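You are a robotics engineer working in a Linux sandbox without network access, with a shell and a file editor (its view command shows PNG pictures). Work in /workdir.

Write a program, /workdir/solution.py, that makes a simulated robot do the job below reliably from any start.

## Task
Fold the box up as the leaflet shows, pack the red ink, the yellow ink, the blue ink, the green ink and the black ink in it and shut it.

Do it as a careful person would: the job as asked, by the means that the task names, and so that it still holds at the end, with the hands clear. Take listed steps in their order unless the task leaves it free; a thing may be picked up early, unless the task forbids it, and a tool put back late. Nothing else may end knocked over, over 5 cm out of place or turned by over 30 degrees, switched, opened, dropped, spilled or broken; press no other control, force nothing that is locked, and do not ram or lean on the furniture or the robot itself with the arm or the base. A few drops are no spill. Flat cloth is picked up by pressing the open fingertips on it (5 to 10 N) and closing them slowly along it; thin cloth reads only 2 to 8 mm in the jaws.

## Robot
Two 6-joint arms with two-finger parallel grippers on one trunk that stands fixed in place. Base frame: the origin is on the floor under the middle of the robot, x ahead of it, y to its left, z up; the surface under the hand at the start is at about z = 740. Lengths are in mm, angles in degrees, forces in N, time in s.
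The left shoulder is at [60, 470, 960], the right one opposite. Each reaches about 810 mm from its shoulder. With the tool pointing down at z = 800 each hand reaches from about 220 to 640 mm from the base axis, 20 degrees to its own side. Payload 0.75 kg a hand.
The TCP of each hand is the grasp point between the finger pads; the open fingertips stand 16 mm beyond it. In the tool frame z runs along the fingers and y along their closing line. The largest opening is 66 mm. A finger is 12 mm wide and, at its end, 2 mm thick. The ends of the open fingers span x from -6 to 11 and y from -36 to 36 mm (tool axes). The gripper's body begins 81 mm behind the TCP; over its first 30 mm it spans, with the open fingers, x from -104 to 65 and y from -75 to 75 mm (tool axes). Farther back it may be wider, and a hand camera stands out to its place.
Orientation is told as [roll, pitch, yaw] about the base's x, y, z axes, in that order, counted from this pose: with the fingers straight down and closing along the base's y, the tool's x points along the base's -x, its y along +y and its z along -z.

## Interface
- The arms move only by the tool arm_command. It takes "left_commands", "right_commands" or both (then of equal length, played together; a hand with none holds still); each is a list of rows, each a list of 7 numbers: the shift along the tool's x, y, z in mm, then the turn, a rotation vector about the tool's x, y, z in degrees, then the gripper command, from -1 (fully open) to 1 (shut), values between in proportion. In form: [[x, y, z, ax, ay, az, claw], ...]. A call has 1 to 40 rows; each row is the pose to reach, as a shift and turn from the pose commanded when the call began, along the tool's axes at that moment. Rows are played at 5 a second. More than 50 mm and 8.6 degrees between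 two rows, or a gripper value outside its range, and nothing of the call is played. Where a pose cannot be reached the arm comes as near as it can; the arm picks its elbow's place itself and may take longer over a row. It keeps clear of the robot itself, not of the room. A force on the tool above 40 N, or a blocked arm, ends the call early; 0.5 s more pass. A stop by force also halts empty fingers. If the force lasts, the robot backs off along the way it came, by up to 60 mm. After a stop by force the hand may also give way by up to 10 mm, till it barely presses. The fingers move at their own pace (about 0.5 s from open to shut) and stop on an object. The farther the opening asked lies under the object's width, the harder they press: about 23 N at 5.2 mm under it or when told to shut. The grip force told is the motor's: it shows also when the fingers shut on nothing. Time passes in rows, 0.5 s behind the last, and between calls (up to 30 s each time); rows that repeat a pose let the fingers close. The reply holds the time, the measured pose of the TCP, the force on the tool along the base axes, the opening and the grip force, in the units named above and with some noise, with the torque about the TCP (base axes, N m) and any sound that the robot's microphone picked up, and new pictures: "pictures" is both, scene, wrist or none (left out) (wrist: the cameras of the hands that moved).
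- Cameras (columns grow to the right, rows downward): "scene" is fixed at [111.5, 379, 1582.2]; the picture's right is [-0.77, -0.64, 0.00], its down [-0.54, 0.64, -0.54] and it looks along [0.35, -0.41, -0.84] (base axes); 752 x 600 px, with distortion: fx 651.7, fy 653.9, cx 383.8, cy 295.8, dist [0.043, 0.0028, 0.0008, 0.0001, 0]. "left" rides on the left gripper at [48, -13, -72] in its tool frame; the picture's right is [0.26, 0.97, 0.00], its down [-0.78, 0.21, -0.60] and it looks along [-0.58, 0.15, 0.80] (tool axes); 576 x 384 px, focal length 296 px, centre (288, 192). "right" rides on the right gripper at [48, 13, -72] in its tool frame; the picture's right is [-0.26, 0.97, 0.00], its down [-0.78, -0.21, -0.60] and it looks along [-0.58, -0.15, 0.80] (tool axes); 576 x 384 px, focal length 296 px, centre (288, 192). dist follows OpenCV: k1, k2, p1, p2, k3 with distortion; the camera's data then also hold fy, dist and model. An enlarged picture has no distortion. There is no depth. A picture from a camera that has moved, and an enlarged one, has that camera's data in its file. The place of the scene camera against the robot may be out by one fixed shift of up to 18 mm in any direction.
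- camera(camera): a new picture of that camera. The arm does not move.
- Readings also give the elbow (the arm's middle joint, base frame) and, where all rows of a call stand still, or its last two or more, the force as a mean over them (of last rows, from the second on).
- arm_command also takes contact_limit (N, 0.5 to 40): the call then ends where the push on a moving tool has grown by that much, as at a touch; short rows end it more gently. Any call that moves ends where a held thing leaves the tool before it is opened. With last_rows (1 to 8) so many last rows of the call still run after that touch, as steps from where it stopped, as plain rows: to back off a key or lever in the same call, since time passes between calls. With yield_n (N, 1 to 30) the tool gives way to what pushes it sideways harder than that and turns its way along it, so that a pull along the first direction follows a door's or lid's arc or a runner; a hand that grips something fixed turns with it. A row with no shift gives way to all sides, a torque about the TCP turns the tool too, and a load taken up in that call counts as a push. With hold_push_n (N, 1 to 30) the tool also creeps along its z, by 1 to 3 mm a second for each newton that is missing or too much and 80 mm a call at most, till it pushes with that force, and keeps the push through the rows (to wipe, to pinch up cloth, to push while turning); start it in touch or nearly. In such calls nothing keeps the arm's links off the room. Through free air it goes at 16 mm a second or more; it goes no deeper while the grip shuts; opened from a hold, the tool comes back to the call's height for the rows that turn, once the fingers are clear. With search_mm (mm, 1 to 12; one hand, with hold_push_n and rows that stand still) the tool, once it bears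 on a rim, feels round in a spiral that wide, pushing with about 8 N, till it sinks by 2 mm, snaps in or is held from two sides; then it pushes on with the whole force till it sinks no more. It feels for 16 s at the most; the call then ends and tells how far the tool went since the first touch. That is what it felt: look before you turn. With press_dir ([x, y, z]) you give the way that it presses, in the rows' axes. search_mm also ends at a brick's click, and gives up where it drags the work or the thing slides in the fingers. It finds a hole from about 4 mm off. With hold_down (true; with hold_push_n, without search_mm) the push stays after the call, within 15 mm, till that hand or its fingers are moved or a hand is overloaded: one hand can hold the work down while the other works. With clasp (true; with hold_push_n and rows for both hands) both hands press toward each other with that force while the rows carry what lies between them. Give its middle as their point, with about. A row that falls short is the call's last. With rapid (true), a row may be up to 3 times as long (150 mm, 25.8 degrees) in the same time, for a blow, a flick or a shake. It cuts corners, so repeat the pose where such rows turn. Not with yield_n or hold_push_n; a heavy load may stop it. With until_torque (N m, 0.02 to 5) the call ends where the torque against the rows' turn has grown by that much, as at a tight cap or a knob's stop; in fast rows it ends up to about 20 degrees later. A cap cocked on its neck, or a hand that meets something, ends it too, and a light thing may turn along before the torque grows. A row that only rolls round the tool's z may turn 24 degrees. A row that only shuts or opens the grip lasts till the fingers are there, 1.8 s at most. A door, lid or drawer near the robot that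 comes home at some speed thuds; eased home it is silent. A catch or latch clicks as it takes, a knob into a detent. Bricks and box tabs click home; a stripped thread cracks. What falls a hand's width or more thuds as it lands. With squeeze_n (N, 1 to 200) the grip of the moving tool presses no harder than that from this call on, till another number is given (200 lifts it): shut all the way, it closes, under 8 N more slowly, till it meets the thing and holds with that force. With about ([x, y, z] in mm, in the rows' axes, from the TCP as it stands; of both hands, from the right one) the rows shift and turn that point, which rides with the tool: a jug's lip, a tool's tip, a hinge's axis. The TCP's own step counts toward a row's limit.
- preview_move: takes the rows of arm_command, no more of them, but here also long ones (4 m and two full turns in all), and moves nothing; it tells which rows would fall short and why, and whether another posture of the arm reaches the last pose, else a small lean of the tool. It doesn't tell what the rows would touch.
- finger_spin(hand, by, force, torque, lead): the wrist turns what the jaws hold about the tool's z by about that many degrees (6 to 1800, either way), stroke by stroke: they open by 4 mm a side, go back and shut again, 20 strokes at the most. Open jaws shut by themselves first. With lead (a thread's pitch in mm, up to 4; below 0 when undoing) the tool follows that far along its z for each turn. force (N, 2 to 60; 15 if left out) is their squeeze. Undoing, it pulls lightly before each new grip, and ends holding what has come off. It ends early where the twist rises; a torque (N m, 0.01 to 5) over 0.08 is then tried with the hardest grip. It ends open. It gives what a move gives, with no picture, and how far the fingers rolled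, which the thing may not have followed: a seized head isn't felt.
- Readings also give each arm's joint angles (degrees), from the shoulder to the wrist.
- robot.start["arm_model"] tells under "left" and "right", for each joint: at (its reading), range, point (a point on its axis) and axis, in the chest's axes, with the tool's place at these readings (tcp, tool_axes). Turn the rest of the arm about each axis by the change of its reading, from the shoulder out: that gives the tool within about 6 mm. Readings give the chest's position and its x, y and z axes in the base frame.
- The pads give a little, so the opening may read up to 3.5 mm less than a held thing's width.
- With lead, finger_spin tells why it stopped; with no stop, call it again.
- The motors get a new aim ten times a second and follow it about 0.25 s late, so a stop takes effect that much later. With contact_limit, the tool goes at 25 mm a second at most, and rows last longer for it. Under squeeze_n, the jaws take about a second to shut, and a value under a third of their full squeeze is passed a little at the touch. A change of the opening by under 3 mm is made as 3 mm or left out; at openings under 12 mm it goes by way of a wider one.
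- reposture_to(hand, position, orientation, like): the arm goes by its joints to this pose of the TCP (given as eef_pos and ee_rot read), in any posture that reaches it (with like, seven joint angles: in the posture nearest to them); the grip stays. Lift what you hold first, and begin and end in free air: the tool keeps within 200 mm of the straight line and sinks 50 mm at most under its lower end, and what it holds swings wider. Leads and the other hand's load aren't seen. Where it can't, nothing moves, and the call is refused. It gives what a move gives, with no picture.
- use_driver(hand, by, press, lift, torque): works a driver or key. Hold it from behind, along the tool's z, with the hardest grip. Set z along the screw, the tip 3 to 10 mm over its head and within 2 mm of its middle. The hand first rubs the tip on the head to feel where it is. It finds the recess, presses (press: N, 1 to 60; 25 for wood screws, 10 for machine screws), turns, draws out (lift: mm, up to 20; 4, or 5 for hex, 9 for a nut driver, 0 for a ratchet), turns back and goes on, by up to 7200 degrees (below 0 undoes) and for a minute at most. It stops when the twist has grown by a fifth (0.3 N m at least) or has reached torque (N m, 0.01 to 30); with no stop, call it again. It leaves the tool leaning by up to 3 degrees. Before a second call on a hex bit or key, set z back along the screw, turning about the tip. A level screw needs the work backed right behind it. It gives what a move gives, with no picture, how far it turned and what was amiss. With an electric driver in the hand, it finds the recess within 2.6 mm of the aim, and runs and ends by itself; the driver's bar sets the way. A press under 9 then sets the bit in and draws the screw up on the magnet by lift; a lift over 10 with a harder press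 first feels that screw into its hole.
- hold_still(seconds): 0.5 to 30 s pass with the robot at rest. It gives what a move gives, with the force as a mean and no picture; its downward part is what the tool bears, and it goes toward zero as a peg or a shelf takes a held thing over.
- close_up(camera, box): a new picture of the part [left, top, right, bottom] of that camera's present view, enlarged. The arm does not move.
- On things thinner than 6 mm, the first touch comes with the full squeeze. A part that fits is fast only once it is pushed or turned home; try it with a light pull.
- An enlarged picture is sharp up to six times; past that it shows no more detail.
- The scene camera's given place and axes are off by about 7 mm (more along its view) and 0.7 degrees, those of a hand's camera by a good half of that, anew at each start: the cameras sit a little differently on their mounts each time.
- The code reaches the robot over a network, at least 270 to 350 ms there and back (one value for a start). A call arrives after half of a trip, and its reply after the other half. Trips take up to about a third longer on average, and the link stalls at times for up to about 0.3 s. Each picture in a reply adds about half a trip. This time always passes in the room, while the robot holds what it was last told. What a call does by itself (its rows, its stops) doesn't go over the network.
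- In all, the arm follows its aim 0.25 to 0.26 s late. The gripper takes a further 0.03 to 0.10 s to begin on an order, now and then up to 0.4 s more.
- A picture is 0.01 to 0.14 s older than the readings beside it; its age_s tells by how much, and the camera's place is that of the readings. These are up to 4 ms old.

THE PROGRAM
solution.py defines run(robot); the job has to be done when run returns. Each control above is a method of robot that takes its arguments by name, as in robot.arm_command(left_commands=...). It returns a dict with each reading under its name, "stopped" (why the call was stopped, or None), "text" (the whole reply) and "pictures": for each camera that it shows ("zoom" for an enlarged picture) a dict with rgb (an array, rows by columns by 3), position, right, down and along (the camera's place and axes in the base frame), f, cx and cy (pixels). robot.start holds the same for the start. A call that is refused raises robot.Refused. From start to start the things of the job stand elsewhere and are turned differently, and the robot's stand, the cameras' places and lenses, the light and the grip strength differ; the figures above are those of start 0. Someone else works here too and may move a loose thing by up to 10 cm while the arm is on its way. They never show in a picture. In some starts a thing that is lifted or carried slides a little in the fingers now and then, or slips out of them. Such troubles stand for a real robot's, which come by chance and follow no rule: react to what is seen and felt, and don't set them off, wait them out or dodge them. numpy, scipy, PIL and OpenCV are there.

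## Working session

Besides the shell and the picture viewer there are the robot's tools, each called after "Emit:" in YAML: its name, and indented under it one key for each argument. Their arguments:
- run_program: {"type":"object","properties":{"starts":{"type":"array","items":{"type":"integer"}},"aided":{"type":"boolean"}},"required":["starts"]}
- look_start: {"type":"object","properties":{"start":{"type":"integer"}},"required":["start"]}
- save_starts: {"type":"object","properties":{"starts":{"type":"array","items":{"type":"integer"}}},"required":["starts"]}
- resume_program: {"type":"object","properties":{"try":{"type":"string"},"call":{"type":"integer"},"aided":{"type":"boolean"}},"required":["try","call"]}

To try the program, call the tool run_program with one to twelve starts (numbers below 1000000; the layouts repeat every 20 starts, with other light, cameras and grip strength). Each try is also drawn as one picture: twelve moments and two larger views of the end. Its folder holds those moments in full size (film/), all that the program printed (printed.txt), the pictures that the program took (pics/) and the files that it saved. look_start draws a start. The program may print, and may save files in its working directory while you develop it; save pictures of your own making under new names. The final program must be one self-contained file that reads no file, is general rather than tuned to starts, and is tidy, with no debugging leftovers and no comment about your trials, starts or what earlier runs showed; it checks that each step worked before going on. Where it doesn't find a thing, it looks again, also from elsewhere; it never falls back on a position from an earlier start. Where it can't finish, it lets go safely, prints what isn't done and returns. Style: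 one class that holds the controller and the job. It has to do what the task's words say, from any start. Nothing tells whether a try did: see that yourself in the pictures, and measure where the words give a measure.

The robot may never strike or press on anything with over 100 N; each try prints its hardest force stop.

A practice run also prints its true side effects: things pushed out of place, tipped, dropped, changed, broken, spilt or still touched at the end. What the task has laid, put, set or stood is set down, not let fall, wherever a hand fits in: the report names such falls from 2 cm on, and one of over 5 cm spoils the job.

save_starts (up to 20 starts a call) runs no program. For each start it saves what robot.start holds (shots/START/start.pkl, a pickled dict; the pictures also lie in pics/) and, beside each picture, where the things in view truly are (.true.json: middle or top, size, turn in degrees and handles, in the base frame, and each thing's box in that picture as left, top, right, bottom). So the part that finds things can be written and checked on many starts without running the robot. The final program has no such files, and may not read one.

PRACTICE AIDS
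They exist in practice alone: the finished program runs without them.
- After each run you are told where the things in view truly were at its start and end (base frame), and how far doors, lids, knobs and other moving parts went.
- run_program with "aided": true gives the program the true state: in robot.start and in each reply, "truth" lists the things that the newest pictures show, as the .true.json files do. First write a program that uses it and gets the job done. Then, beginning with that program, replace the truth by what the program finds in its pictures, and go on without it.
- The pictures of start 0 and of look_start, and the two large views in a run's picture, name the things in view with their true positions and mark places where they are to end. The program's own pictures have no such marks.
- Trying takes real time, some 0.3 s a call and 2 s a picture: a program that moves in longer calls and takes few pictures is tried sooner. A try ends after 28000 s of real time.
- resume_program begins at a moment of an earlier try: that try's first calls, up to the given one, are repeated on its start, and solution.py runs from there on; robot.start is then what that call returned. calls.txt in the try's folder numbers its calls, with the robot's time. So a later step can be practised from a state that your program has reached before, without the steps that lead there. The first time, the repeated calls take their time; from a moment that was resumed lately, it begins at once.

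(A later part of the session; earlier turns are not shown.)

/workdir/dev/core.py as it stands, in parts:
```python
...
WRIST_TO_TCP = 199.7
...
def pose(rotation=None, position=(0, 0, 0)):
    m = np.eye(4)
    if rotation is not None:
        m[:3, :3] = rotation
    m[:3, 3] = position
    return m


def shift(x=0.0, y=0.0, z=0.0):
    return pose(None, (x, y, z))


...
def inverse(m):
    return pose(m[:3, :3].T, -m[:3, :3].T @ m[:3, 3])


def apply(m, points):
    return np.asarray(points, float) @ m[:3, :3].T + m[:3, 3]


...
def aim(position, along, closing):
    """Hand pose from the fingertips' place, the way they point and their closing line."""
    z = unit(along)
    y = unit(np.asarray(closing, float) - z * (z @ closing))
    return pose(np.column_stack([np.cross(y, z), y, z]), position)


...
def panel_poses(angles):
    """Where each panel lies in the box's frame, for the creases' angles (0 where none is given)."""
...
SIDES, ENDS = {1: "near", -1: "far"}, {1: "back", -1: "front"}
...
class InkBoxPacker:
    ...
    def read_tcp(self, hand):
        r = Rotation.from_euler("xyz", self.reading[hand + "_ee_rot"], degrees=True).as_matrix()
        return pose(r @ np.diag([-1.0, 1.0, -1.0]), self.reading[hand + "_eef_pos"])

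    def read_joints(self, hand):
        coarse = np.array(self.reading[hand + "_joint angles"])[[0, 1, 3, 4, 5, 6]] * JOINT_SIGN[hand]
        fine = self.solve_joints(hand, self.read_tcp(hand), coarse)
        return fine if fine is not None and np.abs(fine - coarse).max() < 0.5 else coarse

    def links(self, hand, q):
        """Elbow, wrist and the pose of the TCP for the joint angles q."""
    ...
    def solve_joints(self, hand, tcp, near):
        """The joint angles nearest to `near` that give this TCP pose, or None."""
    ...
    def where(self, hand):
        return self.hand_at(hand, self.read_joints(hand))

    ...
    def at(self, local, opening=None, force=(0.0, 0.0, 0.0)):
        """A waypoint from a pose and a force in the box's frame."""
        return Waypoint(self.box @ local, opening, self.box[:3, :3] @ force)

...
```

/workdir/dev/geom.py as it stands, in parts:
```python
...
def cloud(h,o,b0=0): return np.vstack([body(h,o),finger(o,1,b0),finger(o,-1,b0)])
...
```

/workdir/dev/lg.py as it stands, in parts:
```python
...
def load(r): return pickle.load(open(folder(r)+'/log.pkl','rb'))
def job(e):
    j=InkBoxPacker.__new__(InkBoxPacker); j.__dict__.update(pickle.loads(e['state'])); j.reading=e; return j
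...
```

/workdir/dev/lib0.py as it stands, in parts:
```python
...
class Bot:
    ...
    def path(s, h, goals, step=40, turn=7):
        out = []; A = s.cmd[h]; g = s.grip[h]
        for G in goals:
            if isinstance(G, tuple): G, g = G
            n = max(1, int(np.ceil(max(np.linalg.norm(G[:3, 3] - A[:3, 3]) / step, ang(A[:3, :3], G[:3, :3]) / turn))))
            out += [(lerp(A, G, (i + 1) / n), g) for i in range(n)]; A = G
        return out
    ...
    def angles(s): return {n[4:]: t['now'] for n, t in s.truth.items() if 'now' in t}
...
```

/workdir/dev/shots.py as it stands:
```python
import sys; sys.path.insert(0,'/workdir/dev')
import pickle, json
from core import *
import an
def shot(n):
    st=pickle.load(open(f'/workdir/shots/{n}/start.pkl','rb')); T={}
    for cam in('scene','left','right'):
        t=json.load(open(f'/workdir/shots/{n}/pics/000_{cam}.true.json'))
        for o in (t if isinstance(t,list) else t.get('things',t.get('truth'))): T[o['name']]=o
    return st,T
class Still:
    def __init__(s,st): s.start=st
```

```bash
cd /workdir; ./pr 52_2 | sed -n 1,110p | cut -c1-170; cat dev/dry.py | head -70; cat dev/dall
```

```text
   45 calibration 0.40653492760047094 0.9973958333333334 [np.float64(1.0), np.float64(0.98), np.float64(1.0), np.float64(0.98), np.float64(0.95), np.float64(0.98), np.flo
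fix [-2.3 -1.1 -0. ] yaw -0.3
   47 inks red[355 140]e2 yellow[514 154]e1 blue[476  48]e1 green[442 155]e2 black[302  40]e1
   51 inks red[355 140]e2 yellow[514 154]e1 blue[476  49]e2 green[442 155]e2 black[301  40]e1
== 51 t103 put the black ink aside
   51 carry black left 10.0 [301.5  40.2 747. ] [294.  94. 747.] [ 0. -0. -1.]
   55 inks red[355 139]e1 black[301  39]e0
   57 took [ 150 -173    6] F [-4  3  8]  d(0 0 0) op41/24
   68 inks red[355 138]e1 yellow[512 153]e2 green[441 154]e0 black[294  95]e1
== 68 t130 stand the far side up
   77 see q0.69 (390 -172 162)  e(-0 -0 -0)  | 
   86 see q0.74 (390 -172 162)  e(-0 -1 -0)  | 
   100 see q0.67 (374 -182 173)  e(0 0 0)  | 
   108 see q0.71 (374 -182 173)  e(1 -0 0)  | 
   117 see q0.72 (375 -182 173)  e(0 -1 0)  | 
   131 see q0.64 (365 -181 178)  e(-0 -1 -0)  | 
   139 see q0.73 (365 -182 178)  e(-0 -0 -0)  | 
   148 see q0.73 (366 -182 178)  e(-0 -0 -0)  | 
   149 down [59  0  2] F [ 4  0 11]  d(0 0 0) 
   150 in [49 -1  3] F [22  5  2]  d(0 0 0) 
   151 pried [44 -1 21] F [21  6 -5] fs=23 d(1 0 -1) 
   153 popped [58  3  3] F [-10  -7   3] fs=7 d(1 0 -1) 
   154 under [47  3  5] F [16  7 -5]  d(1 0 -1) 
   155 top [-22   3  26] F [10  5  6] fs=136 d(1 0 -2) 
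   161 see q0.78 (365 -182 176) fs:81 e(-1 0 0)  | fs=82
== 161 t294 stand the near side up
   166 see q0.93 (416 -186 175)  e(-0 0 0)  | 
   175 see q0.89 (418 -186 175)  e(-0 -0 -0)  | 
   183 see q0.91 (418 -185 175)  e(0 -1 -0)  | 
   195 see q0.90 (423 -180 179)  e(-0 -1 1)  | 
   202 see q0.92 (423 -181 179)  e(-0 -0 1)  | 
   210 see q0.96 (423 -181 179)  e(-0 -0 -0)  | 
   211 down [57 -3  2] F [ 0 -1 11]  d(0 0 0) 
   212 in [48  1  3] F [15  5  2]  d(-1 -1 0) 
   213 pried [45 -1 20] F [12  4 -9] ns=22 d(-2 -1 1) 
   215 popped [58 -4  4] F [-1  0  3] ns=7 d(-2 -1 1) 
   216 under [48 -2  3] F [12  7  4]  d(-2 -1 1) 
   217 top [-12  -3  18] F [ 8  3 10] ns=134 d(-8 -3 4) 
   223 see q0.97 (429 -178 183) ns:82 e(0 0 0)  | ns=82
== 223 t413 fold the near back ear in
   232 see q0.94 (430 -177 183)  e(-0 -1 0)  | 
   240 see q0.95 (430 -177 183)  e(0 -1 0)  | 
   242 ear [75 21 21] F [0 3 4] ns=68 nbe=143 d(-0 1 -0) op34/0
   248 see q0.96 (430 -178 183) nbe:84 ns:69 e(0 -0 0)  | nbe=85
== 248 t465 fold the near front ear in
   254 see q0.97 (430 -178 183)  e(-1 -0 0)  | 
   256 ear [ 75 -23  21] F [-8 -8 -3] nfe=141 d(1 0 -0) op34/0
   262 see q0.99 (430 -178 183) nfe:83 ns:70 e(-1 -0 0)  | nfe=84
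== 262 t499 straighten the near side
   266 nudged [59  1 45] F [12  7  4] ns=92 d(1 0 -0) 
   271 see q0.98 (430 -178 183) ns:82 e(-0 -0 0)  | ns=82
== 271 t516 fold the far front ear in
   280 see q0.96 (430 -178 183)  e(0 -0 0)  | 
   288 see q0.96 (431 -179 183)  e(-0 -0 0)  | 
   301 see q0.89 (359 -204 181)  e(1 -1 0)  | 
   308 see q0.91 (359 -205 181)  e(1 -0 0)  | 
Trying to fold the far front ear in: the right hand cannot reach [467. -94. 813.]
== 312 t585 find the box again
   330 see q0.93 (360 -201 181) ns:82 nfe:83 nbe:85 fs:80 e(0 -0 0)  | 
   332 inks red[355 140]e2 black[294  97]e2
== 332 t621 fold the far front ear in
   339 see q0.91 (359 -201 181)  e(0 -0 0)  | 
Trying to fold the far front ear in: the right hand cannot reach [468. -91. 813.]
== 343 t647 find the box again
   361 see q0.93 (360 -198 181) ns:82 nfe:83 nbe:85 fs:80 e(0 -1 -0)  | 
   363 inks red[355 140]e2 black[294  97]e2
== 363 t682 fold the far front ear in
   370 see q0.92 (360 -198 181)  e(0 -0 -0)  | 
Trying to fold the far front ear in: the right hand cannot reach [469. -88. 813.]
== 374 t710 find the box again
   392 see q0.93 (361 -194 181) ns:82 nfe:83 nbe:85 fs:80 e(0 -1 -0)  | 
   394 inks red[355 140]e2 black[294  97]e2
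== 394 t744 fold the far front ear in
   401 see q0.93 (361 -195 181)  e(0 -0 -0)  | 
Trying to fold the far front ear in: the right hand cannot reach [470. -86. 813.]
== 405 t772 find the box again
   423 see q0.94 (362 -192 180) ns:82 nfe:84 nbe:85 fs:80 e(1 -0 0)  | 
   425 inks red[355 140]e2 black[294  97]e2
== 425 t807 fold the far front ear in
   432 see q0.93 (362 -192 180)  e(0 -0 0)  | 
   440 see q0.93 (362 -192 180)  e(1 -0 0)  | 
   453 see q0.89 (356 -207 180)  e(1 -0 -0)  | 
   460 see q0.90 (356 -207 180)  e(1 -0 -0)  | 
   468 see q0.94 (357 -207 180)  e(-1 0 -0)  | 
   470 ear [-79 -21  22] F [-2 -3 -4] fs=65 ffe=143 d(1 -0 0) op34/0
   476 see q0.94 (357 -207 180) ffe:85 fs:70 e(-0 -0 -0)  | fs=70 ffe=85
== 476 t900 fold the far back ear in
   482 see q0.92 (356 -207 180)  e(0 -0 -0)  | 
   484 ear [-75  23  21] F [10  6  3] fs=67 fbe=139 d(-0 0 0) op34/0
   490 see q0.95 (357 -207 180) fbe:83 fs:68 e(-0 0 -0)  | fbe=83
== 490 t932 straighten the far side
   494 nudged [-60   0  43] F [-13  -6  -4] fs=92 d(0 -0 0) 
   499 see q0.91 (356 -208 180) fs:82 e(-1 -1 1)  | fs=82
== 499 t949 raise the front wall
   508 see q0.91 (356 -207 180)  e(-0 -1 1)  | 
   516 see q0.95 (356 -208 180)  e(1 -1 1)  | 
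   529 see q0.90 (347 -187 180)  e(1 -1 -0)  | 
   536 see q0.92 (348 -188 180)  e(0 -0 -0)  | 
   544 see q0.93 (347 -187 180)  e(1 -0 -0)  | 
   545 down [110   1   0] F [5 2 8]  d(-1 0 0) 
   546 in [102   0   1] F [12  2  2]  d(-1 0 0) 
   547 pried [76 10 56] F [16  8  0]  d(-1 0 0) 
   549 popped [108  -1   1] F [-3 -2  3]  d(-1 -1 0) 
   550 under [100   0   0] F [25 11  7]  d(-1 -1 0) 
   551 top [ 4  4 88] F [16  9  2] nfe=87 fw=77 wt=18 iw=10 d(-2 0 -1) 
   557 see q0.87 (348 -187 179) fw:51 e(1 -0 0) fw+8 | fw=44 wt=10 iw=5
== 557 t1058 roll the front wall in till it clicks
   567 see q0.83 (339 -99 180)  e(-0 -0 1)  | nfe=83 fw=39
   569 bent [ 49 -58  50] F [  9 -20  13] nfe=110 fw=93 wt=54 iw=21 d(0 0 -1) op40/0
   571 eased [  48 -138   62] F [-6  8 -4] nfe=84 fw=52 wt=32 iw=11 d(0 0 -1) op34/0
import sys; sys.path.insert(0,'/workdir/dev')
import shots, geom
from geom import cloud, body, forearm, Mock
from core import *
ns={'__name__':'sol','RESUME':None}; exec(open('/workdir/dev/core.py').read()+open('/workdir/dev/harness.py').read(),ns); Dev=ns['Dev']
NOM={'side':82,'ear':84,'front wall':46,'back wall':44,'wing':85,'flap':70,'lid':93}
LEAF=[(630,96),(606,40),(614,0),(610,0),(590,44),(638,0),(586,88),(648,16),(636,46),(634,-6),(636,116),(580,52),(598,24),(566,-70),(622,-12),(566,-105),(624,36),(630,-102),(632,18),(592,65)]
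def dry(n,verbose=False,until=None):
    st,T=shots.shot(n); m=Mock(None,st); spy=ns['Spy'](m); j=Dev(spy); m.j=j; j.dry=True; worst={}; at={}; out=[]
    ns['print']=(lambda *a,**k: out.append(' '.join(map(str,a))))
    j.box=pose(turn(2,T['box']['yaw']),[*T['box']['centre'][:2],740])
    inks={c:np.array([*T[c+' ink']['centre'][:2],740.]) for c in INKS if c+' ink' in T}
    for k,c in enumerate(INKS): inks.setdefault(c,np.array([250.+60*k,max(p[1] for p in inks.values())+0,740]))
    j.inks=inks; X,Y=TABLE_MAP[...,0],TABLE_MAP[...,1]; j.bare=((X>250)&(X<600)&(Y<max(105,max(p[1] for p in inks.values())+30))).astype(np.uint8)
    j.leaflet=LEAF[n]
    def find_box(*names):
        m.t+=5
        for k in names:
            if k=='back wall' and 'flap' in names: j.angles[k]=30
            elif k=='flap' and j.angles.get('lid',0)>70: j.angles[k]=90
            elif k=='front wall' and j.clicks: j.angles[k]=90
            else: j.angles[k]=next(v for w,v in NOM.items() if k.endswith(w))
        return 0
    j.find_box=find_box; j.look_at_pot=lambda hand,c,grip:(j.travel(hand, j.raised(hand, grip @ shift(z=-75), 75), FULL_OPEN, 80),0)[1]; j.has_pot=lambda h:True
    rep=m.reply
    def reply():
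        r=rep()
        if j.holding['left']=='wall': r['left_opening']=9; r['text']='heard: click, click' if not j.set_creases else ''
        return r
    m.reply=reply
    def view_blank(hand,*a):
        j.hand_view=lambda h:{}; j.fit_camera=lambda *a:(0,0,0); Dev.view_blank(j,hand,*a)
    play=Dev.play; cache={}
    def chk(plans,**k):
        N=max(map(len,plans.values())); prev=dict(j.goal); free=sys._getframe(1).f_code.co_name=='swing'
        key=(j.box.tobytes(),str(j.angles),str(j.inks))
        if key not in cache:
            saved=j.inks; j.inks={}; cache.clear(); cache[key]=j.obstacles(); j.inks=saved
        for i in range(0,N):
            C={};w={}
            for h in HANDS:
                q,o=plans[h][min(i,len(plans[h])-1)][:2] if h in plans else (j.goal[h],j.opening[h])
                M=j.hand_at(h,q); C[h]=apply(M,cloud(h,o)); F=forearm(j,h,q)
                if h in plans:
                    a=geom.env_clear(C[h],LEAF[n][0]); b=geom.env_clear(F,LEAF[n][0])
                    w[h[0]+'plat']=min(a[0],b[0]-40)+10; w[h[0]+'leaf']=min(geom.env_clear(np.vstack([C[h][C[h][:,1]<LEAF[n][1]+10],[[0,0,900]]]),LEAF[n][0])[1],b[1]-40)+15; B=apply(M,body(h,o)); w[h[0]+'low']=B[:,2].min()-740+5
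                    z=C[h][(C[h][:,1]>25)]; 
                    pots=[p for c,p in j.inks.items() if c not in spy.tag and c not in j.packed]
                    if pots: w[h[0]+'pots']=12+min(np.linalg.norm(np.maximum(np.c_[np.linalg.norm(C[h][:,:2]-p[:2],axis=1)-21,C[h][:,2]-761],0),axis=1).min() for p in pots)
                    w[h[0]+'q5']=abs(q[4])+8; w[h[0]+'dq']=35-abs(q-prev[h]).max(); prev[h]=q
                    if free: w[h[0]+'free']=cache[key].query(C[h],distance_upper_bound=40)[0].min()+5
            w['hands']=cKDTree(C['left']).query(C['right'],distance_upper_bound=50)[0].min()
            W=worst.setdefault(spy.tag,{})
            for k_,v in w.items():
                if v<W.get(k_,1e9): W[k_]=v; hh='left' if k_[0]=='l' else 'right' if k_[0]=='r' else list(plans)[0]; at[spy.tag,k_]=apply(inverse(j.box),j.hand_at(hh,prev[hh])[:3,3]).round().astype(int).tolist()
        return play(j,plans,**k)
    j.play=chk; ns['STOP']=until; j.take_stock=lambda: (_ for _ in ()).throw(KeyboardInterrupt)
    try:
        spy.tag='cal'
        for h in HANDS: j.park(h)
        for h in HANDS:
            for l in BLANK_LOOKOUTS: view_blank(h,*l)
            j.park(h)
        spy.tag='survey'
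        for hand,x,y,az in INK_LOOKOUTS: j.park(OTHER[hand]); j.travel(hand,pose(None,[x,y,970.])@facing(az,65),FULL_OPEN)
        j.carry_on()
        if 'x' in sys.argv:
            spy.tag='again'; j.angles.update({'back wall':52,'lid':51,'flap':64}); j.park('left'); j.park('right'); j.set_ajar(); print([j.goal[h].round() for h in HANDS])
            spy.tag='lift'; j.lift_flap(); print(j.goal['left'].round())
            spy.tag='stock'
cd /workdir/dev; (python dry.py "range(0,20,2)" > /tmp/d1 2>&1 &  python dry.py "range(1,20,2)" > /tmp/d2 2>&1; wait); cat /tmp/d1 /tmp/d2 | grep -v "side up hands=1[789][^ ]*$\|front ear in hands=1[67][^ ]*$\|rlow=20[^ ]*$" | cut -c1-330
```

```bash
cd /workdir/dev; cat > t_reach.py <<'E'
from lg import *
L=load('52_2')[0]
e=[e for e in L if e['n']==310][0]; j=job(e)
print(j.box[:3,3], j.angles, j.offset, j.tool['right'])
side,end=-1,-1
wall, ear = SIDES[side] + " side", f"{SIDES[side]} {ENDS[end]} ear"
finger, opening, top = 1 if side < 0 < end else -1, 34.0, 140.0
def point(angle, push=0.0, gap=0.0, lift=0.0):
    panel = panel_poses({wall: np.interp(angle, [0, 70], [min(j.angles[wall], 82), 76]), ear: angle})[ear]
    facing_panel = panel_poses({wall: 80.0, ear: np.clip(angle, 15, 125)})[ear]
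    attitude = pose(facing_panel[:3, :3]) @ aim([0, 0, 0], [-side, 0, 0.1], [0, 0, finger]) @ shift(y=finger * opening / 2)
    return j.at(shift(*apply(panel, [side * (104.0 + lift), end * 112.0, -gap - 1.0])) @ attitude, opening, push * panel[:3, 2])
for a in [(0,0,20,60),(0,0,20,50),(0,0,18,5),(0,0,2,0),(40,),(90,),(140,),(85,0,14,60)]:
    T=point(*a).pose
    w=apply(T@inverse(j.tool['right']),[0,0,-WRIST_TO_TCP])-j.shoulder['right']
    q=j.solve_joints('right',T@inverse(j.tool['right']),np.array([0,0,0,0,90.,0]))
    print(a,T[:3,3],T[:3,2].round(2)*100,np.linalg.norm(w),q)
E
python t_reach.py; cd ..; ./cmp 52 'near side up' 'down|in |pried|under|top|see.*ns' 130
```

```text
[ 359. -205.  740.] {'near side': np.float64(82.01039964235792), 'near front ear': np.float64(82.10116825302605), 'near back ear': np.float64(85.0339224849284), 'far side': np.float64(79.95648182458093)} {'left': array([ 1.,  0., -0., -2.,  2., -1.]), 'right': array([-0., -0.,  0.,  1.,  1.,  0.])} [[ 1. -0.  0.  3.]
 [ 0.  1.  0.  0.]
 [-0. -0.  1. 16.]
 [ 0.  0.  0.  1.]]
(0, 0, 20, 60) [467. -94. 813.] [-27.  -3. -96.] 604.0017458074375 [ 39.  69.  20.   9. 105. 114.]
(0, 0, 20, 50) [465. -94. 804.] [-27.  -3. -96.] 601.7147056923503 [ 39.  67.  25.   8. 101. 113.]
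(0, 0, 18, 5) [455. -95. 760.] [-27.  -3. -96.] 591.8634758088535 [ 40.  66.  36.   8.  92. 113.]
(0, 0, 2, 0) [438. -95. 758.] [-27.  -3. -96.] 578.9142395583344 [ 41.  61.  46.   9.  86. 113.]
(40,) [ 412. -111.  763.] [-25.  -7. -97.] 552.2971566549542 [42. 54. 60.  7. 80. 89.]
(90,) [ 410. -150.  766.] [-17. -10. -98.] 518.8488138408998 [41. 46. 73.  2. 72. 39.]
(140,) [ 433. -181.  761.] [-11.  -8. -99.] 505.74070085354657 [38. 44. 78.  0. 66.  1.]
(85, 0, 14, 60) [ 424. -132.  824.] [-18. -10. -98.] 547.5769680540036 [42. 46. 62.  2. 84. 44.]
1: 162 down [54  1  3] F [ 3  2 16]  d(1 -0 -1) 
1: 163 in [49  1  4] F [18  8  2]  d(-1 -0 0) 
1: 164 pried [34 -3 28] F [ 1  0 -7]  d(-2 -1 1) 
1: 167 under [49 -2  4] F [14  5  3]  d(-2 -1 1) 
1: 168 top [-18   3  16] F [5 4 4]  d(-4 -1 2) 
1: 174 see q0.93 (428 -179 182) ns:1 e(-1 -0 1)  | 
1: 181 down [54  1  3] F [ 2  0 22]  d(1 0 -1) 
1: 182 in [49  2  4] F [16  7 -1]  d(-1 -1 -0) 
1: 183 pried [46  0 21] F [ 11   2 -10] ns=23 d(-2 -1 1) 
1: 186 under [48 -3  5] F [12  4  4]  d(-2 -1 1) 
1: 187 top [-10  -3  19] F [ 9  2 10] ns=132 d(-8 -3 5) 
1: 193 see q0.95 (435 -176 188) ns:80 e(-0 1 1)  | ns=81
10: 142 down [55  2  1] F [ 2 -1 15]  d(-0 -0 -1) 
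10: 143 in [48  1  1] F [12  3  0]  d(-1 -0 0) 
10: 144 pried [45  0 19] F [10  2 -9] ns=22 d(-2 -1 1) 
10: 147 under [48 -1  3] F [9 6 4]  d(-3 -1 1) 
10: 148 top [-8  0 18] F [12  5 10] ns=120 d(-10 -5 4) 
10: 154 see q0.92 (427 -179 182) ns:76 e(-0 -0 1)  | ns=77
14: 182 down [56  0  1] F [ 3  5 15]  d(0 -0 0) 
14: 183 in [48  0  1] F [17  8  2]  d(-1 -0 0) 
14: 184 pried [44 -2 21] F [12  4 -7] ns=25 d(-2 -0 1) 
14: 187 under [47 -3  2] F [10  4  3]  d(-2 -0 1) 
14: 188 top [-15  -1  18] F [13  5 15] nfe=-3 ns=137 nbe=-3 d(-5 -2 3) 
14: 194 see q0.98 (429 -179 182) ns:84 e(0 0 0)  | ns=84
15: 176 down [57 -1  2] F [ 5  4 13]  d(-0 1 -0) 
15: 177 in [49 -1  2] F [15  6  2]  d(-1 -0 1) 
15: 178 pried [45  0 20] F [12  2 -9] ns=23 d(-2 -0 1) 
15: 181 under [47 -2  4] F [9 7 3]  d(-2 -0 1) 
15: 182 top [-13   0  18] F [ 9  4 10] ns=133 d(-8 -4 4) 
15: 188 see q0.96 (426 -181 181) ns:80 e(-0 -0 -0)  | ns=81
16: ! 169 ['stopped in row 6 (right hand): the force on the tool passed its limit at 42 N (the readings are from after the']
16: Trying to stand the near side up: stopped in row 6 (right hand): the force on the tool passed its limit at 42 N (the readings 
16: 205 down [56  0  9] F [13 10 35]  d(-1 1 -1) 
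16: 206 in [39 -3 24] F [ 4  3 -1]  d(-1 2 -1) 
16: 207 pried [32 -4 45] F [ 2  1 -7]  d(-1 2 -1) 
16: 210 under [40 -2 24] F [6 6 3]  d(-1 2 -1) 
16: 211 top [-25   0  34] F [7 5 3]  d(-1 2 -1) 
16: 217 see q0.94 (420 -177 180) ns:-1 e(1 -1 1)  | 
16: 224 down [56 -2 13] F [1 1 6]  d(-1 0 -1) 
16: 225 in [38 -4 29] F [ 4  4 -1]  d(-1 0 -1) 
16: 226 pried [32 -2 50] F [ 1 -1 -6]  d(-1 0 -1) 
16: 229 under [41 -2 28] F [5 5 2]  d(-2 0 -1) 
16: 230 top [-23   1  39] F [7 6 2]  d(-2 0 -1) 
16: 236 see q0.93 (420 -176 180) ns:1 e(2 0 1)  | 
16: 243 down [57 -2 13] F [1 1 4]  d(-2 0 -1) 
16: 244 in [40 -2 28] F [2 2 0]  d(-2 0 -1) 
16: 245 pried [34 -3 51] F [ 2  2 -7]  d(-2 0 -1) 
16: 248 under [42 -1 28] F [6 4 3]  d(-2 0 -1) 
16: 249 top [-22   2  39] F [7 4 3]  d(-2 0 -1) 
16: 255 see q0.94 (420 -176 180) ns:1 e(2 0 1)  | 
16: 262 down [57 -1 13] F [2 1 4]  d(-1 0 -1) 
16: 263 in [39 -2 29] F [ 4  3 -1]  d(-1 0 -1) 
16: 264 pried [33 -2 50] F [ 2  2 -7]  d(-1 0 -1) 
16: 267 under [39 -2 29] F [7 6 2]  d(-1 0 -1) 
16: 268 top [-22   3  39] F [7 6 3]  d(-1 0 -1) 
16: 274 see q0.93 (420 -176 180) ns:1 e(2 0 1)  | 
16: Stopped: could not stand the near side up. Not done: stand the near side up; fold the near back ear in; fold the near front ea
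2: 211 down [57 -3  2] F [ 0 -1 11]  d(0 0 0) 
2: 212 in [48  1  3] F [15  5  2]  d(-1 -1 0) 
2: 213 pried [45 -1 20] F [12  4 -9] ns=22 d(-2 -1 1) 
2: 216 under [48 -2  3] F [12  7  4]  d(-2 -1 1) 
2: 217 top [-12  -3  18] F [ 8  3 10] ns=134 d(-8 -3 4) 
2: 223 see q0.97 (429 -178 183) ns:82 e(0 0 0)  | ns=82
3: 186 down [59 -1  5] F [12  7 34]  d(-0 -0 1) 
3: 187 in [52 -1  5] F [16  7  3]  d(-2 -1 2) 
3: 188 pried [39 -7 30] F [ 2  1 -7]  d(-4 -1 3) 
3: 191 under [53 -6  5] F [13  6  3]  d(-4 -1 3) 
3: 192 top [-9  0 17] F [7 4 3]  d(-8 -3 5) 
3: 198 see q0.92 (432 -177 186) ns:1 e(1 0 -0)  | 
3: 324 down [58 -2  5] F [ 8  4 26]  d(-0 0 1) 
3: 325 in [52  0  5] F [21  9  5]  d(-1 0 1) 
3: 326 pried [49  0 22] F [14  4 -8] ns=21 d(-2 -1 2) 
3: 329 under [52 -7  5] F [14  6  4]  d(-3 -1 3) 
3: 330 top [-10  -3  21] F [13  5 16] ns=137 nfe=-3 nbe=-3 d(-6 -3 5) 
3: 336 see q0.96 (432 -180 185) ns:83 e(0 1 -0)  | ns=85
4: 121 down [56 -1  2] F [ 3  0 17]  d(0 -0 -0) 
4: 122 in [49  1  2] F [18 11  2]  d(-1 -0 1) 
4: 123 pried [45  3 21] F [ 9  3 -8] ns=24 d(-3 -2 1) 
4: 126 under [48  0  5] F [11  7  4]  d(-3 -2 1) 
4: 127 top [-7  1 17] F [11  5 11] ns=122 d(-9 -5 5) 
4: 133 see q0.93 (428 -178 182) ns:77 e(-0 -0 1)  | ns=78
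6: 120 down [57 -1  1] F [ 3  2 14]  d(0 2 -0) 
6: 121 in [47  0  1] F [13  7  2]  d(-1 1 -0) 
6: 122 pried [44 -2 19] F [11  2 -8] ns=23 d(-2 1 1) 
6: 125 under [46 -3  2] F [7 4 5]  d(-2 1 1) 
6: 126 top [-15  -1  17] F [ 9  4 11] ns=134 d(-7 -2 3) 
6: 132 see q0.97 (423 -183 179) ns:83 e(0 -1 1)  | ns=82
7: 185 down [57  0  2] F [ 5  3 19]  d(0 0 -0) 
7: 186 in [48  0  2] F [16  8  0]  d(-1 0 -0) 
7: 187 pried [45  0 20] F [10  2 -8] ns=22 d(-3 -1 1) 
7: 190 under [48 -3  3] F [9 5 4]  d(-3 -1 1) 
7: 191 top [-8 -3 18] F [ 9  4 10] ns=123 d(-9 -4 5) 
7: 197 see q0.90 (427 -179 184) ns:77 e(0 -0 0)  | ns=77
8: 152 down [57  0  2] F [-1 -2 12]  d(-0 -0 -0) 
8: 153 in [49  0  2] F [15  8 -1]  d(-1 -0 1) 
8: 154 pried [35 -3 26] F [ 2  2 -7]  d(-2 -1 1) 
8: 157 under [47 -1  2] F [12  6  4]  d(-1 -1 1) 
8: 158 top [-13   1  14] F [7 4 4]  d(-6 -2 4) 
8: 164 see q0.93 (420 -182 181) ns:2 e(0 -0 0)  | 
8: 171 down [56  0  2] F [1 1 8]  d(0 -0 -0) 
8: 172 in [48  1  2] F [15  6  2]  d(-1 -0 -0) 
8: 173 pried [45  0 19] F [11  4 -9] ns=23 d(-2 -1 1) 
8: 176 under [47 -2  3] F [13  6  4]  d(-2 -1 1) 
8: 177 top [-11  -2  17] F [11  4  8] ns=132 d(-8 -3 4) 
8: 183 see q0.97 (428 -180 186) ns:81 e(1 1 1)  | ns=81
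9: 200 down [59  0  1] F [ 5  5 11]  d(-1 2 -0) 
9: 201 in [50 -1  1] F [13  3 -2]  d(-2 1 1) 
9: 202 pried [37 -5 26] F [ 1  0 -8]  d(-3 1 1) 
9: 205 under [49 -3  2] F [9 3 5]  d(-3 1 1) 
9: 206 top [-18   2  15] F [6 4 3]  d(-4 -1 2) 
9: 212 see q0.93 (422 -184 182) ns:1 e(1 -0 1)  | 
9: 219 down [57  1  1] F [ 3  3 18]  d(-1 1 -1) 
9: 220 in [50 -1  1] F [18 10  0]  d(-3 1 0) 
9: 221 pried [36 -6 26] F [ 1  0 -7]  d(-4 0 1) 
9: 224 under [50 -5  3] F [13  6  2]  d(-4 0 1) 
9: 225 top [-18   2  15] F [6 3 4]  d(-4 0 1) 
9: 231 see q0.93 (424 -182 183) ns:1 e(0 -1 0)  | 
9: 238 down [58  0  1] F [1 2 5]  d(-1 1 -0) 
9: 239 in [50 -1  2] F [17  9  0]  d(-3 0 1) 
9: 240 pried [34 -6 27] F [ 0 -1 -8]  d(-4 0 1) 
9: 243 under [44 -3  5] F [3 2 4]  d(-4 0 1) 
9: 244 top [-18   3  15] F [6 3 4]  d(-4 0 1) 
9: 250 see q0.94 (426 -182 185) ns:1 e(0 -0 1)  | 
9: 257 down [56  1  1] F [4 3 7]  d(-1 2 -1) 
9: 258 in [50 -2  1] F [14  5 -1]  d(-2 1 0) 
9: 259 pried [36 -4 26] F [ 1  0 -6] ns=3 d(-3 1 0) 
9: 262 under [49 -3  2] F [14  5  2]  d(-3 1 0) 
9: 263 top [ 4 -5 12] F [16  1  6] ns=81 d(-12 -3 6) 
9: 269 see q0.85 (439 -176 192) ns:45 e(0 -1 -0)  | ns=45
9: 406 down [57  1  1] F [ 5  5 15]  d(-0 1 -0) 
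9: 407 under [40 -2  4] F [5 4 4]  d(-0 1 -0) 
9: 408 top [-21   1  21] F [14  6 20] nfe=-12 ns=141 nbe=-11 d(-0 1 -0) 
```

```bash
cd /workdir; python dev/lg.py 52_16 160 170; python dev/lg.py 52_16 200 212;  python dev/lg.py 52_16 220 226; ./pr 52_16 | grep -E "^fix|calib"; ls runs/052_start16 runs/052_start16/film; cat dev/geom.py | head -60
```

```text
160 hold | [ 14 -51  4] aim[ 4 -55  5] F[ 7 -5 17] op0/16 | [-32 33 134] aim[-29 32 130] F[-2 -3 -3] op66/0
163 arm_ | [ 11 -53  4] aim[ 1 -58  5] F[-4 1 26] op0/15 | [-36 30 134] aim[-32 29 130] F[-3 -2 -2] op66/0
164 arm_ | [ 11 -53  4] aim[ 1 -58  5] F[-3 2 27] op0/16 | [121 43 120] aim[123 44 120] F[-6 -7 -2] op66/0
165 arm_ | [ 11 -53  4] aim[ 1 -58  5] F[-2 1 26] op0/16 | [122 41 60] aim[123 44 57] F[-1 -2 5] op66/0
166 hold | [ 11 -53  4] aim[ 1 -58  5] F[-4 1 26] op0/16 | [122 42 59] aim[123 44 57] F[-1 -2 5] op66/0
169 arm_ | [ 13 -52  4] aim[ 2 -57  5] F[-4 4 1] op0/16 | [118 43 15] aim[118 44  7] F[2 1 5] op65/0
170 arm_ | [ 14 -52  5] aim[ 13 -52  4] F[-5 8 -2] op0/16 | [118 43 15] aim[118 43 15] F[1 2 3] op66/0
200 arm_ | [ 15 -52  4] aim[ 15 -50  5] F[-1 -7 26] op0/15 | [123 44 120] aim[123 44 120] F[-6 -8 -2] op66/0
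201 arm_ | [ 15 -52  4] aim[ 15 -50  5] F[-1 -8 26] op0/16 | [120 42 59] aim[123 44 57] F[-2 -1 4] op66/0
202 hold | [ 15 -52  4] aim[ 15 -50  5] F[-2 -6 25] op0/16 | [121 42 58] aim[123 44 57] F[-2 -1 5] op66/0
205 arm_ | [ 16 -52  3] aim[ 16 -50  5] F[-4 -3 25] op0/15 | [117 43 16] aim[118 44  7] F[13 9 35] op66/0
206 arm_ | [ 16 -51  5] aim[ 16 -50  5] F[-4 4 1] op0/15 | [100 41 32] aim[108 44 15] F[ 4 3 -1] op66/0
207 arm_ | [ 16 -51  5] aim[ 16 -50  5] F[-2 3 -0] op0/15 | [92 41 53] aim[103 44 36] F[ 2 1 -7] op66/0
208 hold | [ 16 -51  5] aim[ 16 -50  5] F[-3 3 1] op0/15 | [92 40 54] aim[103 44 36] F[ 0 0 -8] op66/0
209 arm_ | [ 16 -51  5] aim[ 16 -50  5] F[-1 3 1] op0/16 | [115 40 31] aim[117 44 16] F[-4 -3 1] op66/0
210 arm_ | [ 16 -51  5] aim[ 16 -50  5] F[-1 1 0] op0/16 | [100 41 31] aim[104 44 16] F[6 5 3] op66/0
211 arm_ | [ 16 -51  5] aim[ 16 -50  5] F[-1 1 1] op0/15 | [36 45 41] aim[33 44 34] F[7 5 3] op66/0
212 hold | [ 16 -51  5] aim[ 16 -50  5] F[-0 1 0] op0/15 | [34 44 41] aim[33 44 34] F[2 2 2] op66/0
220 arm_ | [ 16 -52  5] aim[ 15 -51  5] F[-4 5 0] op0/15 | [121 41 71] aim[123 44 57] F[-1 -3 4] op66/0
221 hold | [ 16 -52  5] aim[ 15 -51  5] F[-3 4 0] op0/15 | [121 41 70] aim[123 44 57] F[ 0 -2 4] op66/0
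224 arm_ | [ 16 -51  5] aim[ 16 -50  5] F[-2 4 1] op0/16 | [116 41 21] aim[118 44  7] F[1 1 6] op66/0
225 arm_ | [ 16 -51  5] aim[ 16 -50  5] F[-2 3 1] op0/15 | [98 40 37] aim[108 44 20] F[ 4 4 -1] op66/0
226 arm_ | [ 16 -51  5] aim[ 16 -50  5] F[-1 3 0] op0/16 | [92 42 58] aim[103 44 41] F[ 1 -1 -6] op66/0
   45 calibration 0.7691007013980916 0.997229916897507 [np.float64(0.93), np.float64(0.98), np.float64(0.98), np.float64(0.98), np.float64(0.89), np.float64(0.97), np.float64(0.99), np.float64(0.95), 
fix [12.3  9.6 -1.2] yaw 0.5
runs/052_start16:
calls.txt
ck_157.pkl
ck_169.pkl
ck_189.pkl
ck_217.pkl
ck_236.pkl
ck_255.pkl
ck_51.pkl
ck_74.pkl
ck_93.pkl
ck_end.pkl
film
film.png
log.pkl
pics
printed.txt
solution.py

runs/052_start16/film:
00_0s.png
01_29s.png
02_64s.png
03_100s.png
04_132s.png
05_167s.png
06_224s.png
07_265s.png
08_354s.png
09_476s.png
10_542s.png
11_628s.png
import sys; sys.path.insert(0,'/workdir/dev')
from core import *
from scipy.spatial import cKDTree
def boxpts(x,y,z,st=9):
    g=[np.linspace(a,b,max(2,int(abs(b-a)/st)+1)) for a,b in (x,y,z)]
    P=np.stack(np.meshgrid(*g,indexing='ij'),-1); m=np.ones(P.shape[:3],bool); m[1:-1,1:-1,1:-1]=False
    return P[m]
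def finger(o,s,b0=0):
    P=[]
    for b in np.r_[0,3,6,np.arange(10,76,6.5)]:
        if b<b0: continue
        for x in np.linspace(-4.8-.33*b,4.8+.36*min(b,68),2+int(b/12)):
            P+=[(x,s*(o/2+.09*b),-b),(x,s*(o/2+2.7+.33*min(b,65)),-b)]
    return np.array(P)
_c={}
def body(h,o):
    k=(h,round(o))
    if k not in _c:
        cy=-14 if h=='left' else 14
        _c[k]=np.vstack([boxpts((-24,20),(-75,75),(-125,-97)),boxpts((-28,24),(-26,26),(-150,-125)),boxpts((-32,28),(-36,36),(-235,-150),14),
          boxpts((-107,-60),(-24,24),(-152,-108)),boxpts((-60,-24),(-15,15),(-140,-115)),boxpts((42,64),(cy-11,cy+11),(-108,-84)),boxpts((20,42),(cy-4,cy+4),(-112,-98))]+
          [boxpts((-22,20),(s*(o/2+3),s*(o/2+22)),(-97,-75)) for s in(-1,1)])
    return _c[k]
def cloud(h,o,b0=0): return np.vstack([body(h,o),finger(o,1,b0),finger(o,-1,b0)])
def forearm(j,h,q):
    e,w,_=j.links(h,q); return e+(w-e)*np.linspace(0,1,10)[:,None]
def env_clear(P,xl=565):
    plat=np.linalg.norm(np.maximum(np.c_[P[:,0]-182,P[:,2]-835,800-P[:,2]],0),axis=1)
    leaf=-(P[:,0]-xl)*np.cos(np.radians(25))+(P[:,2]-740)*np.sin(np.radians(25))
    return plat.min(),leaf.min()
class Mock:
    class Refused(Exception): pass
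    def __init__(s,job,start): s.j=job; s.start=start; s.t=0; s.worst={}
    def reply(s):
        j=s.j; r=dict(stopped=None,text='',time_s=s.t,pictures={})
        for h in HANDS:
            M=j.links(h,j.goal[h])[2]; r[h+'_eef_pos']=M[:3,3]; r[h+'_ee_rot']=Rotation.from_matrix(M[:3,:3]@np.diag([-1.,1,-1])).as_euler('xyz',degrees=True)
            q=j.goal[h]*JOINT_SIGN[h]; r[h+'_joint angles']=[q[0],q[1],0,*q[2:]]; r[h+'_force']=np.zeros(3); r[h+'_opening']=j.opening[h]; r[h+'_finger_force']=0
        return r
    def arm_command(s,**k):
        for key in ('left_commands','right_commands'):
            if key in k:
                R=[np.eye(4)]+[small_pose(np.array(r[:6])) for r in k[key]]
                for a,b in zip(R,R[1:]):
                    w=inverse(a)@b
                    if np.linalg.norm(w[:3,3])>50 or np.linalg.norm(rotation_vector(w))>8.6: print('ROW LIMIT',key,np.linalg.norm(w[:3,3]),np.linalg.norm(rotation_vector(w)))
        s.t+=.9+.2*len(k.get('left_commands',k.get('right_commands'))); return s.reply()
    def hold_still(s,seconds): s.t+=seconds+.4; return s.reply()
    def reposture_to(s,**k): s.t+=2; return s.reply()
def dry(xl):
    import pickle
    ns={'__name__':'sol'}; exec(open('/workdir/solution.py').read(),ns)
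    Dev=ns['Dev']; n,d,truth=pickle.loads(ns['RESUME']); j=Dev.__new__(Dev); j.__dict__.update(d); j.__dict__.setdefault('force',{h:np.zeros(3) for h in HANDS}); j.__dict__.setdefault('angles',{})
    m=Mock(j,dict(j.reading,pictures={},text='')); spy=ns['Spy'](m,n); spy.truth=truth; j.robot=spy; spy.job=j
    Dev.snap=lambda *a,**k: None; Dev.hand_view=lambda *a,**k: None; Dev.show=lambda *a,**k: None; Dev.ck=lambda *a,**k: None; j.dry=True
    play=Dev.play; worst={}; at={}
    def chk(s,plans,**k):
        n=max(map(len,plans.values())); prev=dict(s.goal)
        for i in range(n):
            C={};w={}
```

```bash
cd /workdir; sed -n 165,172p runs/052_start16/calls.txt | cut -c1-400; python - <<'E'
import sys; sys.path.insert(0,'/workdir/dev')
from lg import *
import geom
np.set_printoptions(precision=1)
for r,ns in (('52_16',(165,169,170,205,206,220,224)),('52_3',(186,324)),('52_1',(162,181)),('52_2',(211,)),('52_7',(185,))):
  L=load(r)[0]
  for e in L:
    if e['n'] in ns:
        j=job(e); M=j.where('right'); P=apply(M,geom.cloud('right',66)); q=j.read_joints('right'); el,wr,_=j.links('right',q)
        d=np.linalg.norm(np.maximum(np.c_[P[:,0]-182,P[:,2]-835,800-P[:,2]],0),axis=1); i=d.argmin()
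        print(r,e['n'],'q',q,'plat %.0f'%d[i],P[i],'wrist',wr,'box',j.box[:2,3],'F',e['right_force'],e['right_torque'], 'cmd',j.command['right'][:3,3],j.read_tcp('right')[:3,3], e['extra'])
E
python dev/lg.py p 52_16 "[(166,168),(202,204)]" 2 600
```

```text
165 335.0 s arm_command
166 336.4 s hold_still
167 336.7 s camera
168 337.4 s close_up
169 340.1 s arm_command
170 341.2 s arm_command
171 343.1 s arm_command
172 346.6 s arm_command
52_16 165 q [ 49.3  12.  130.9 -13.3  29.2 -46. ] plat 46 [ 223.1 -218.6  855.2] wrist [ 256.4 -241.2 1002. ] box [ 419.7 -183.3] F [1.5, 1.8, 5.0] [-0.17, 0.13, -0.08] cmd [ 292.6 -233.7  803.3] [ 292.7 -233.4  805.8] []
52_16 169 q [ 48.5  20.6 130.7 -17.1  21.4 -42.5] plat 25 [ 205.8 -230.2  843.6] wrist [ 262.3 -241.1  956.9] box [ 421.2 -182.7] F [-1.7, -1.4, 5.2] [0.09, 0.17, 0.08] cmd [ 300.4 -232.3  753.1] [ 297.1 -234.1  760.4] ['stopped in row 6 (right hand): the force on the tool passed its limit at 42 N (the readings are from after the']
52_16 170 q [ 48.5  20.6 130.6 -17.   21.5 -42.5] plat 26 [ 206.  -230.1  843.8] wrist [ 262.5 -241.   957.1] box [ 421.2 -182.7] F [-1.0, -1.9, 2.6] [0.09, -0.01, 0.13] cmd [ 297.1 -234.1  760.4] [ 297.3 -234.   760.6] []
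52_16 205 q [ 49.4  20.9 130.  -18.4  21.4 -40.6] plat 25 [ 205.2 -224.4  843.3] wrist [ 260.6 -235.5  957.1] box [ 419.8 -175.8] F [-12.9, -9.3, 34.8] [-0.51, 1.2, 0.08] cmd [ 299.5 -226.2  753.1] [ 297.7 -227.7  761. ] []
52_16 206 q [ 47.3  19.  128.3 -15.9  23.3 -44.5] plat 43 [ 222.6 -222.8  848.4] wrist [ 274.2 -237.7  971.8] box [ 419.8 -175.8] F [-3.8, -2.7, -0.8] [-0.22, 0.16, -0.07] cmd [ 321.7 -221.4  772.3] [ 313.9 -226.7  776.4] []
52_16 220 q [ 50.2  10.6 130.1 -13.9  30.5 -45.1] plat 50 [ 226.  -213.8  858.8] wrist [ 254.3 -236.6 1012.1] box [ 419.6 -176.7] F [1.2, 2.9, 4.3] [-0.15, 0.11, -0.01] cmd [ 292.8 -227.8  803.3] [ 294.  -226.9  816.6] []
52_16 224 q [ 49.4  20.  130.1 -17.8  21.6 -41.4] plat 25 [ 207.2 -223.   838.6] wrist [ 260.2 -235.9  961.7] box [ 419.7 -176. ] F [-1.5, -0.5, 5.5] [-0.22, 0.14, -0.03] cmd [ 299.4 -226.3  753.1] [ 298.1 -226.2  765.9] []
52_3 186 q [ 48.9  20.3 131.1 -15.2  15.  -45.5] plat 28 [ 209.8 -235.6  840.1] wrist [ 259.6 -240.9  957.5] box [ 424.1 -180.4] F [-11.8, -7.8, 33.7] [-1.31, 1.44, -0.04] cmd [ 305.  -210.4  760.3] [ 301.8 -213.1  764.3] []
52_3 324 q [ 48.9  20.5 130.5 -15.4  15.4 -44.7] plat 30 [ 211.6 -233.3  840.3] wrist [ 261.2 -239.1  957.7] box [ 426.  -181.8] F [-8.0, -3.7, 25.6] [-0.99, 1.08, 0.0] cmd [ 304.8 -211.4  759.5] [ 303.7 -211.7  764.5] []
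52_1 162 q [ 49.   20.8 129.9 -17.8  19.8 -41.7] plat 27 [ 208.9 -225.8  839.1] wrist [ 262.5 -236.7  957.5] box [ 423.9 -180.5] F [-2.7, -1.7, 16.0] [-0.36, 0.5, -0.08] cmd [ 301.2 -224.5  758.5] [ 301.5 -223.4  762.1] []
52_1 181 q [ 47.   20.7 130.2 -14.2  18.9 -50.6] plat 34 [ 215.5 -236.8  839.2] wrist [ 269.8 -244.6  957.7] box [ 427.5 -178.9] F [-2.5, 0.1, 22.3] [-0.67, 0.96, -0.08] cmd [ 307.1 -228.8  758.6] [ 306.8 -228.1  762.2] []
52_2 211 q [ 48.9  20.5 130.3 -14.9  17.  -42.8] plat 26 [ 207.4 -225.5  838.2] wrist [ 261.8 -238.6  958.2] box [ 422.9 -180.6] F [-0.4, 1.3, 10.7] [-0.36, 0.49, -0.06] cmd [ 302.6 -216.4  761.6] [ 301.9 -215.5  763.9] []
52_7 185 q [ 48.3  20.2 131.  -12.8  19.7 -40.9] plat 21 [ 202.9 -230.2  838.4] wrist [ 262.  -243.   958.1] box [ 418.3 -182.8] F [-4.9, -2.8, 19.1] [-0.6, 0.78, -0.06] cmd [ 297.1 -227.1  760. ] [ 295.1 -228.1  761.7] []
```

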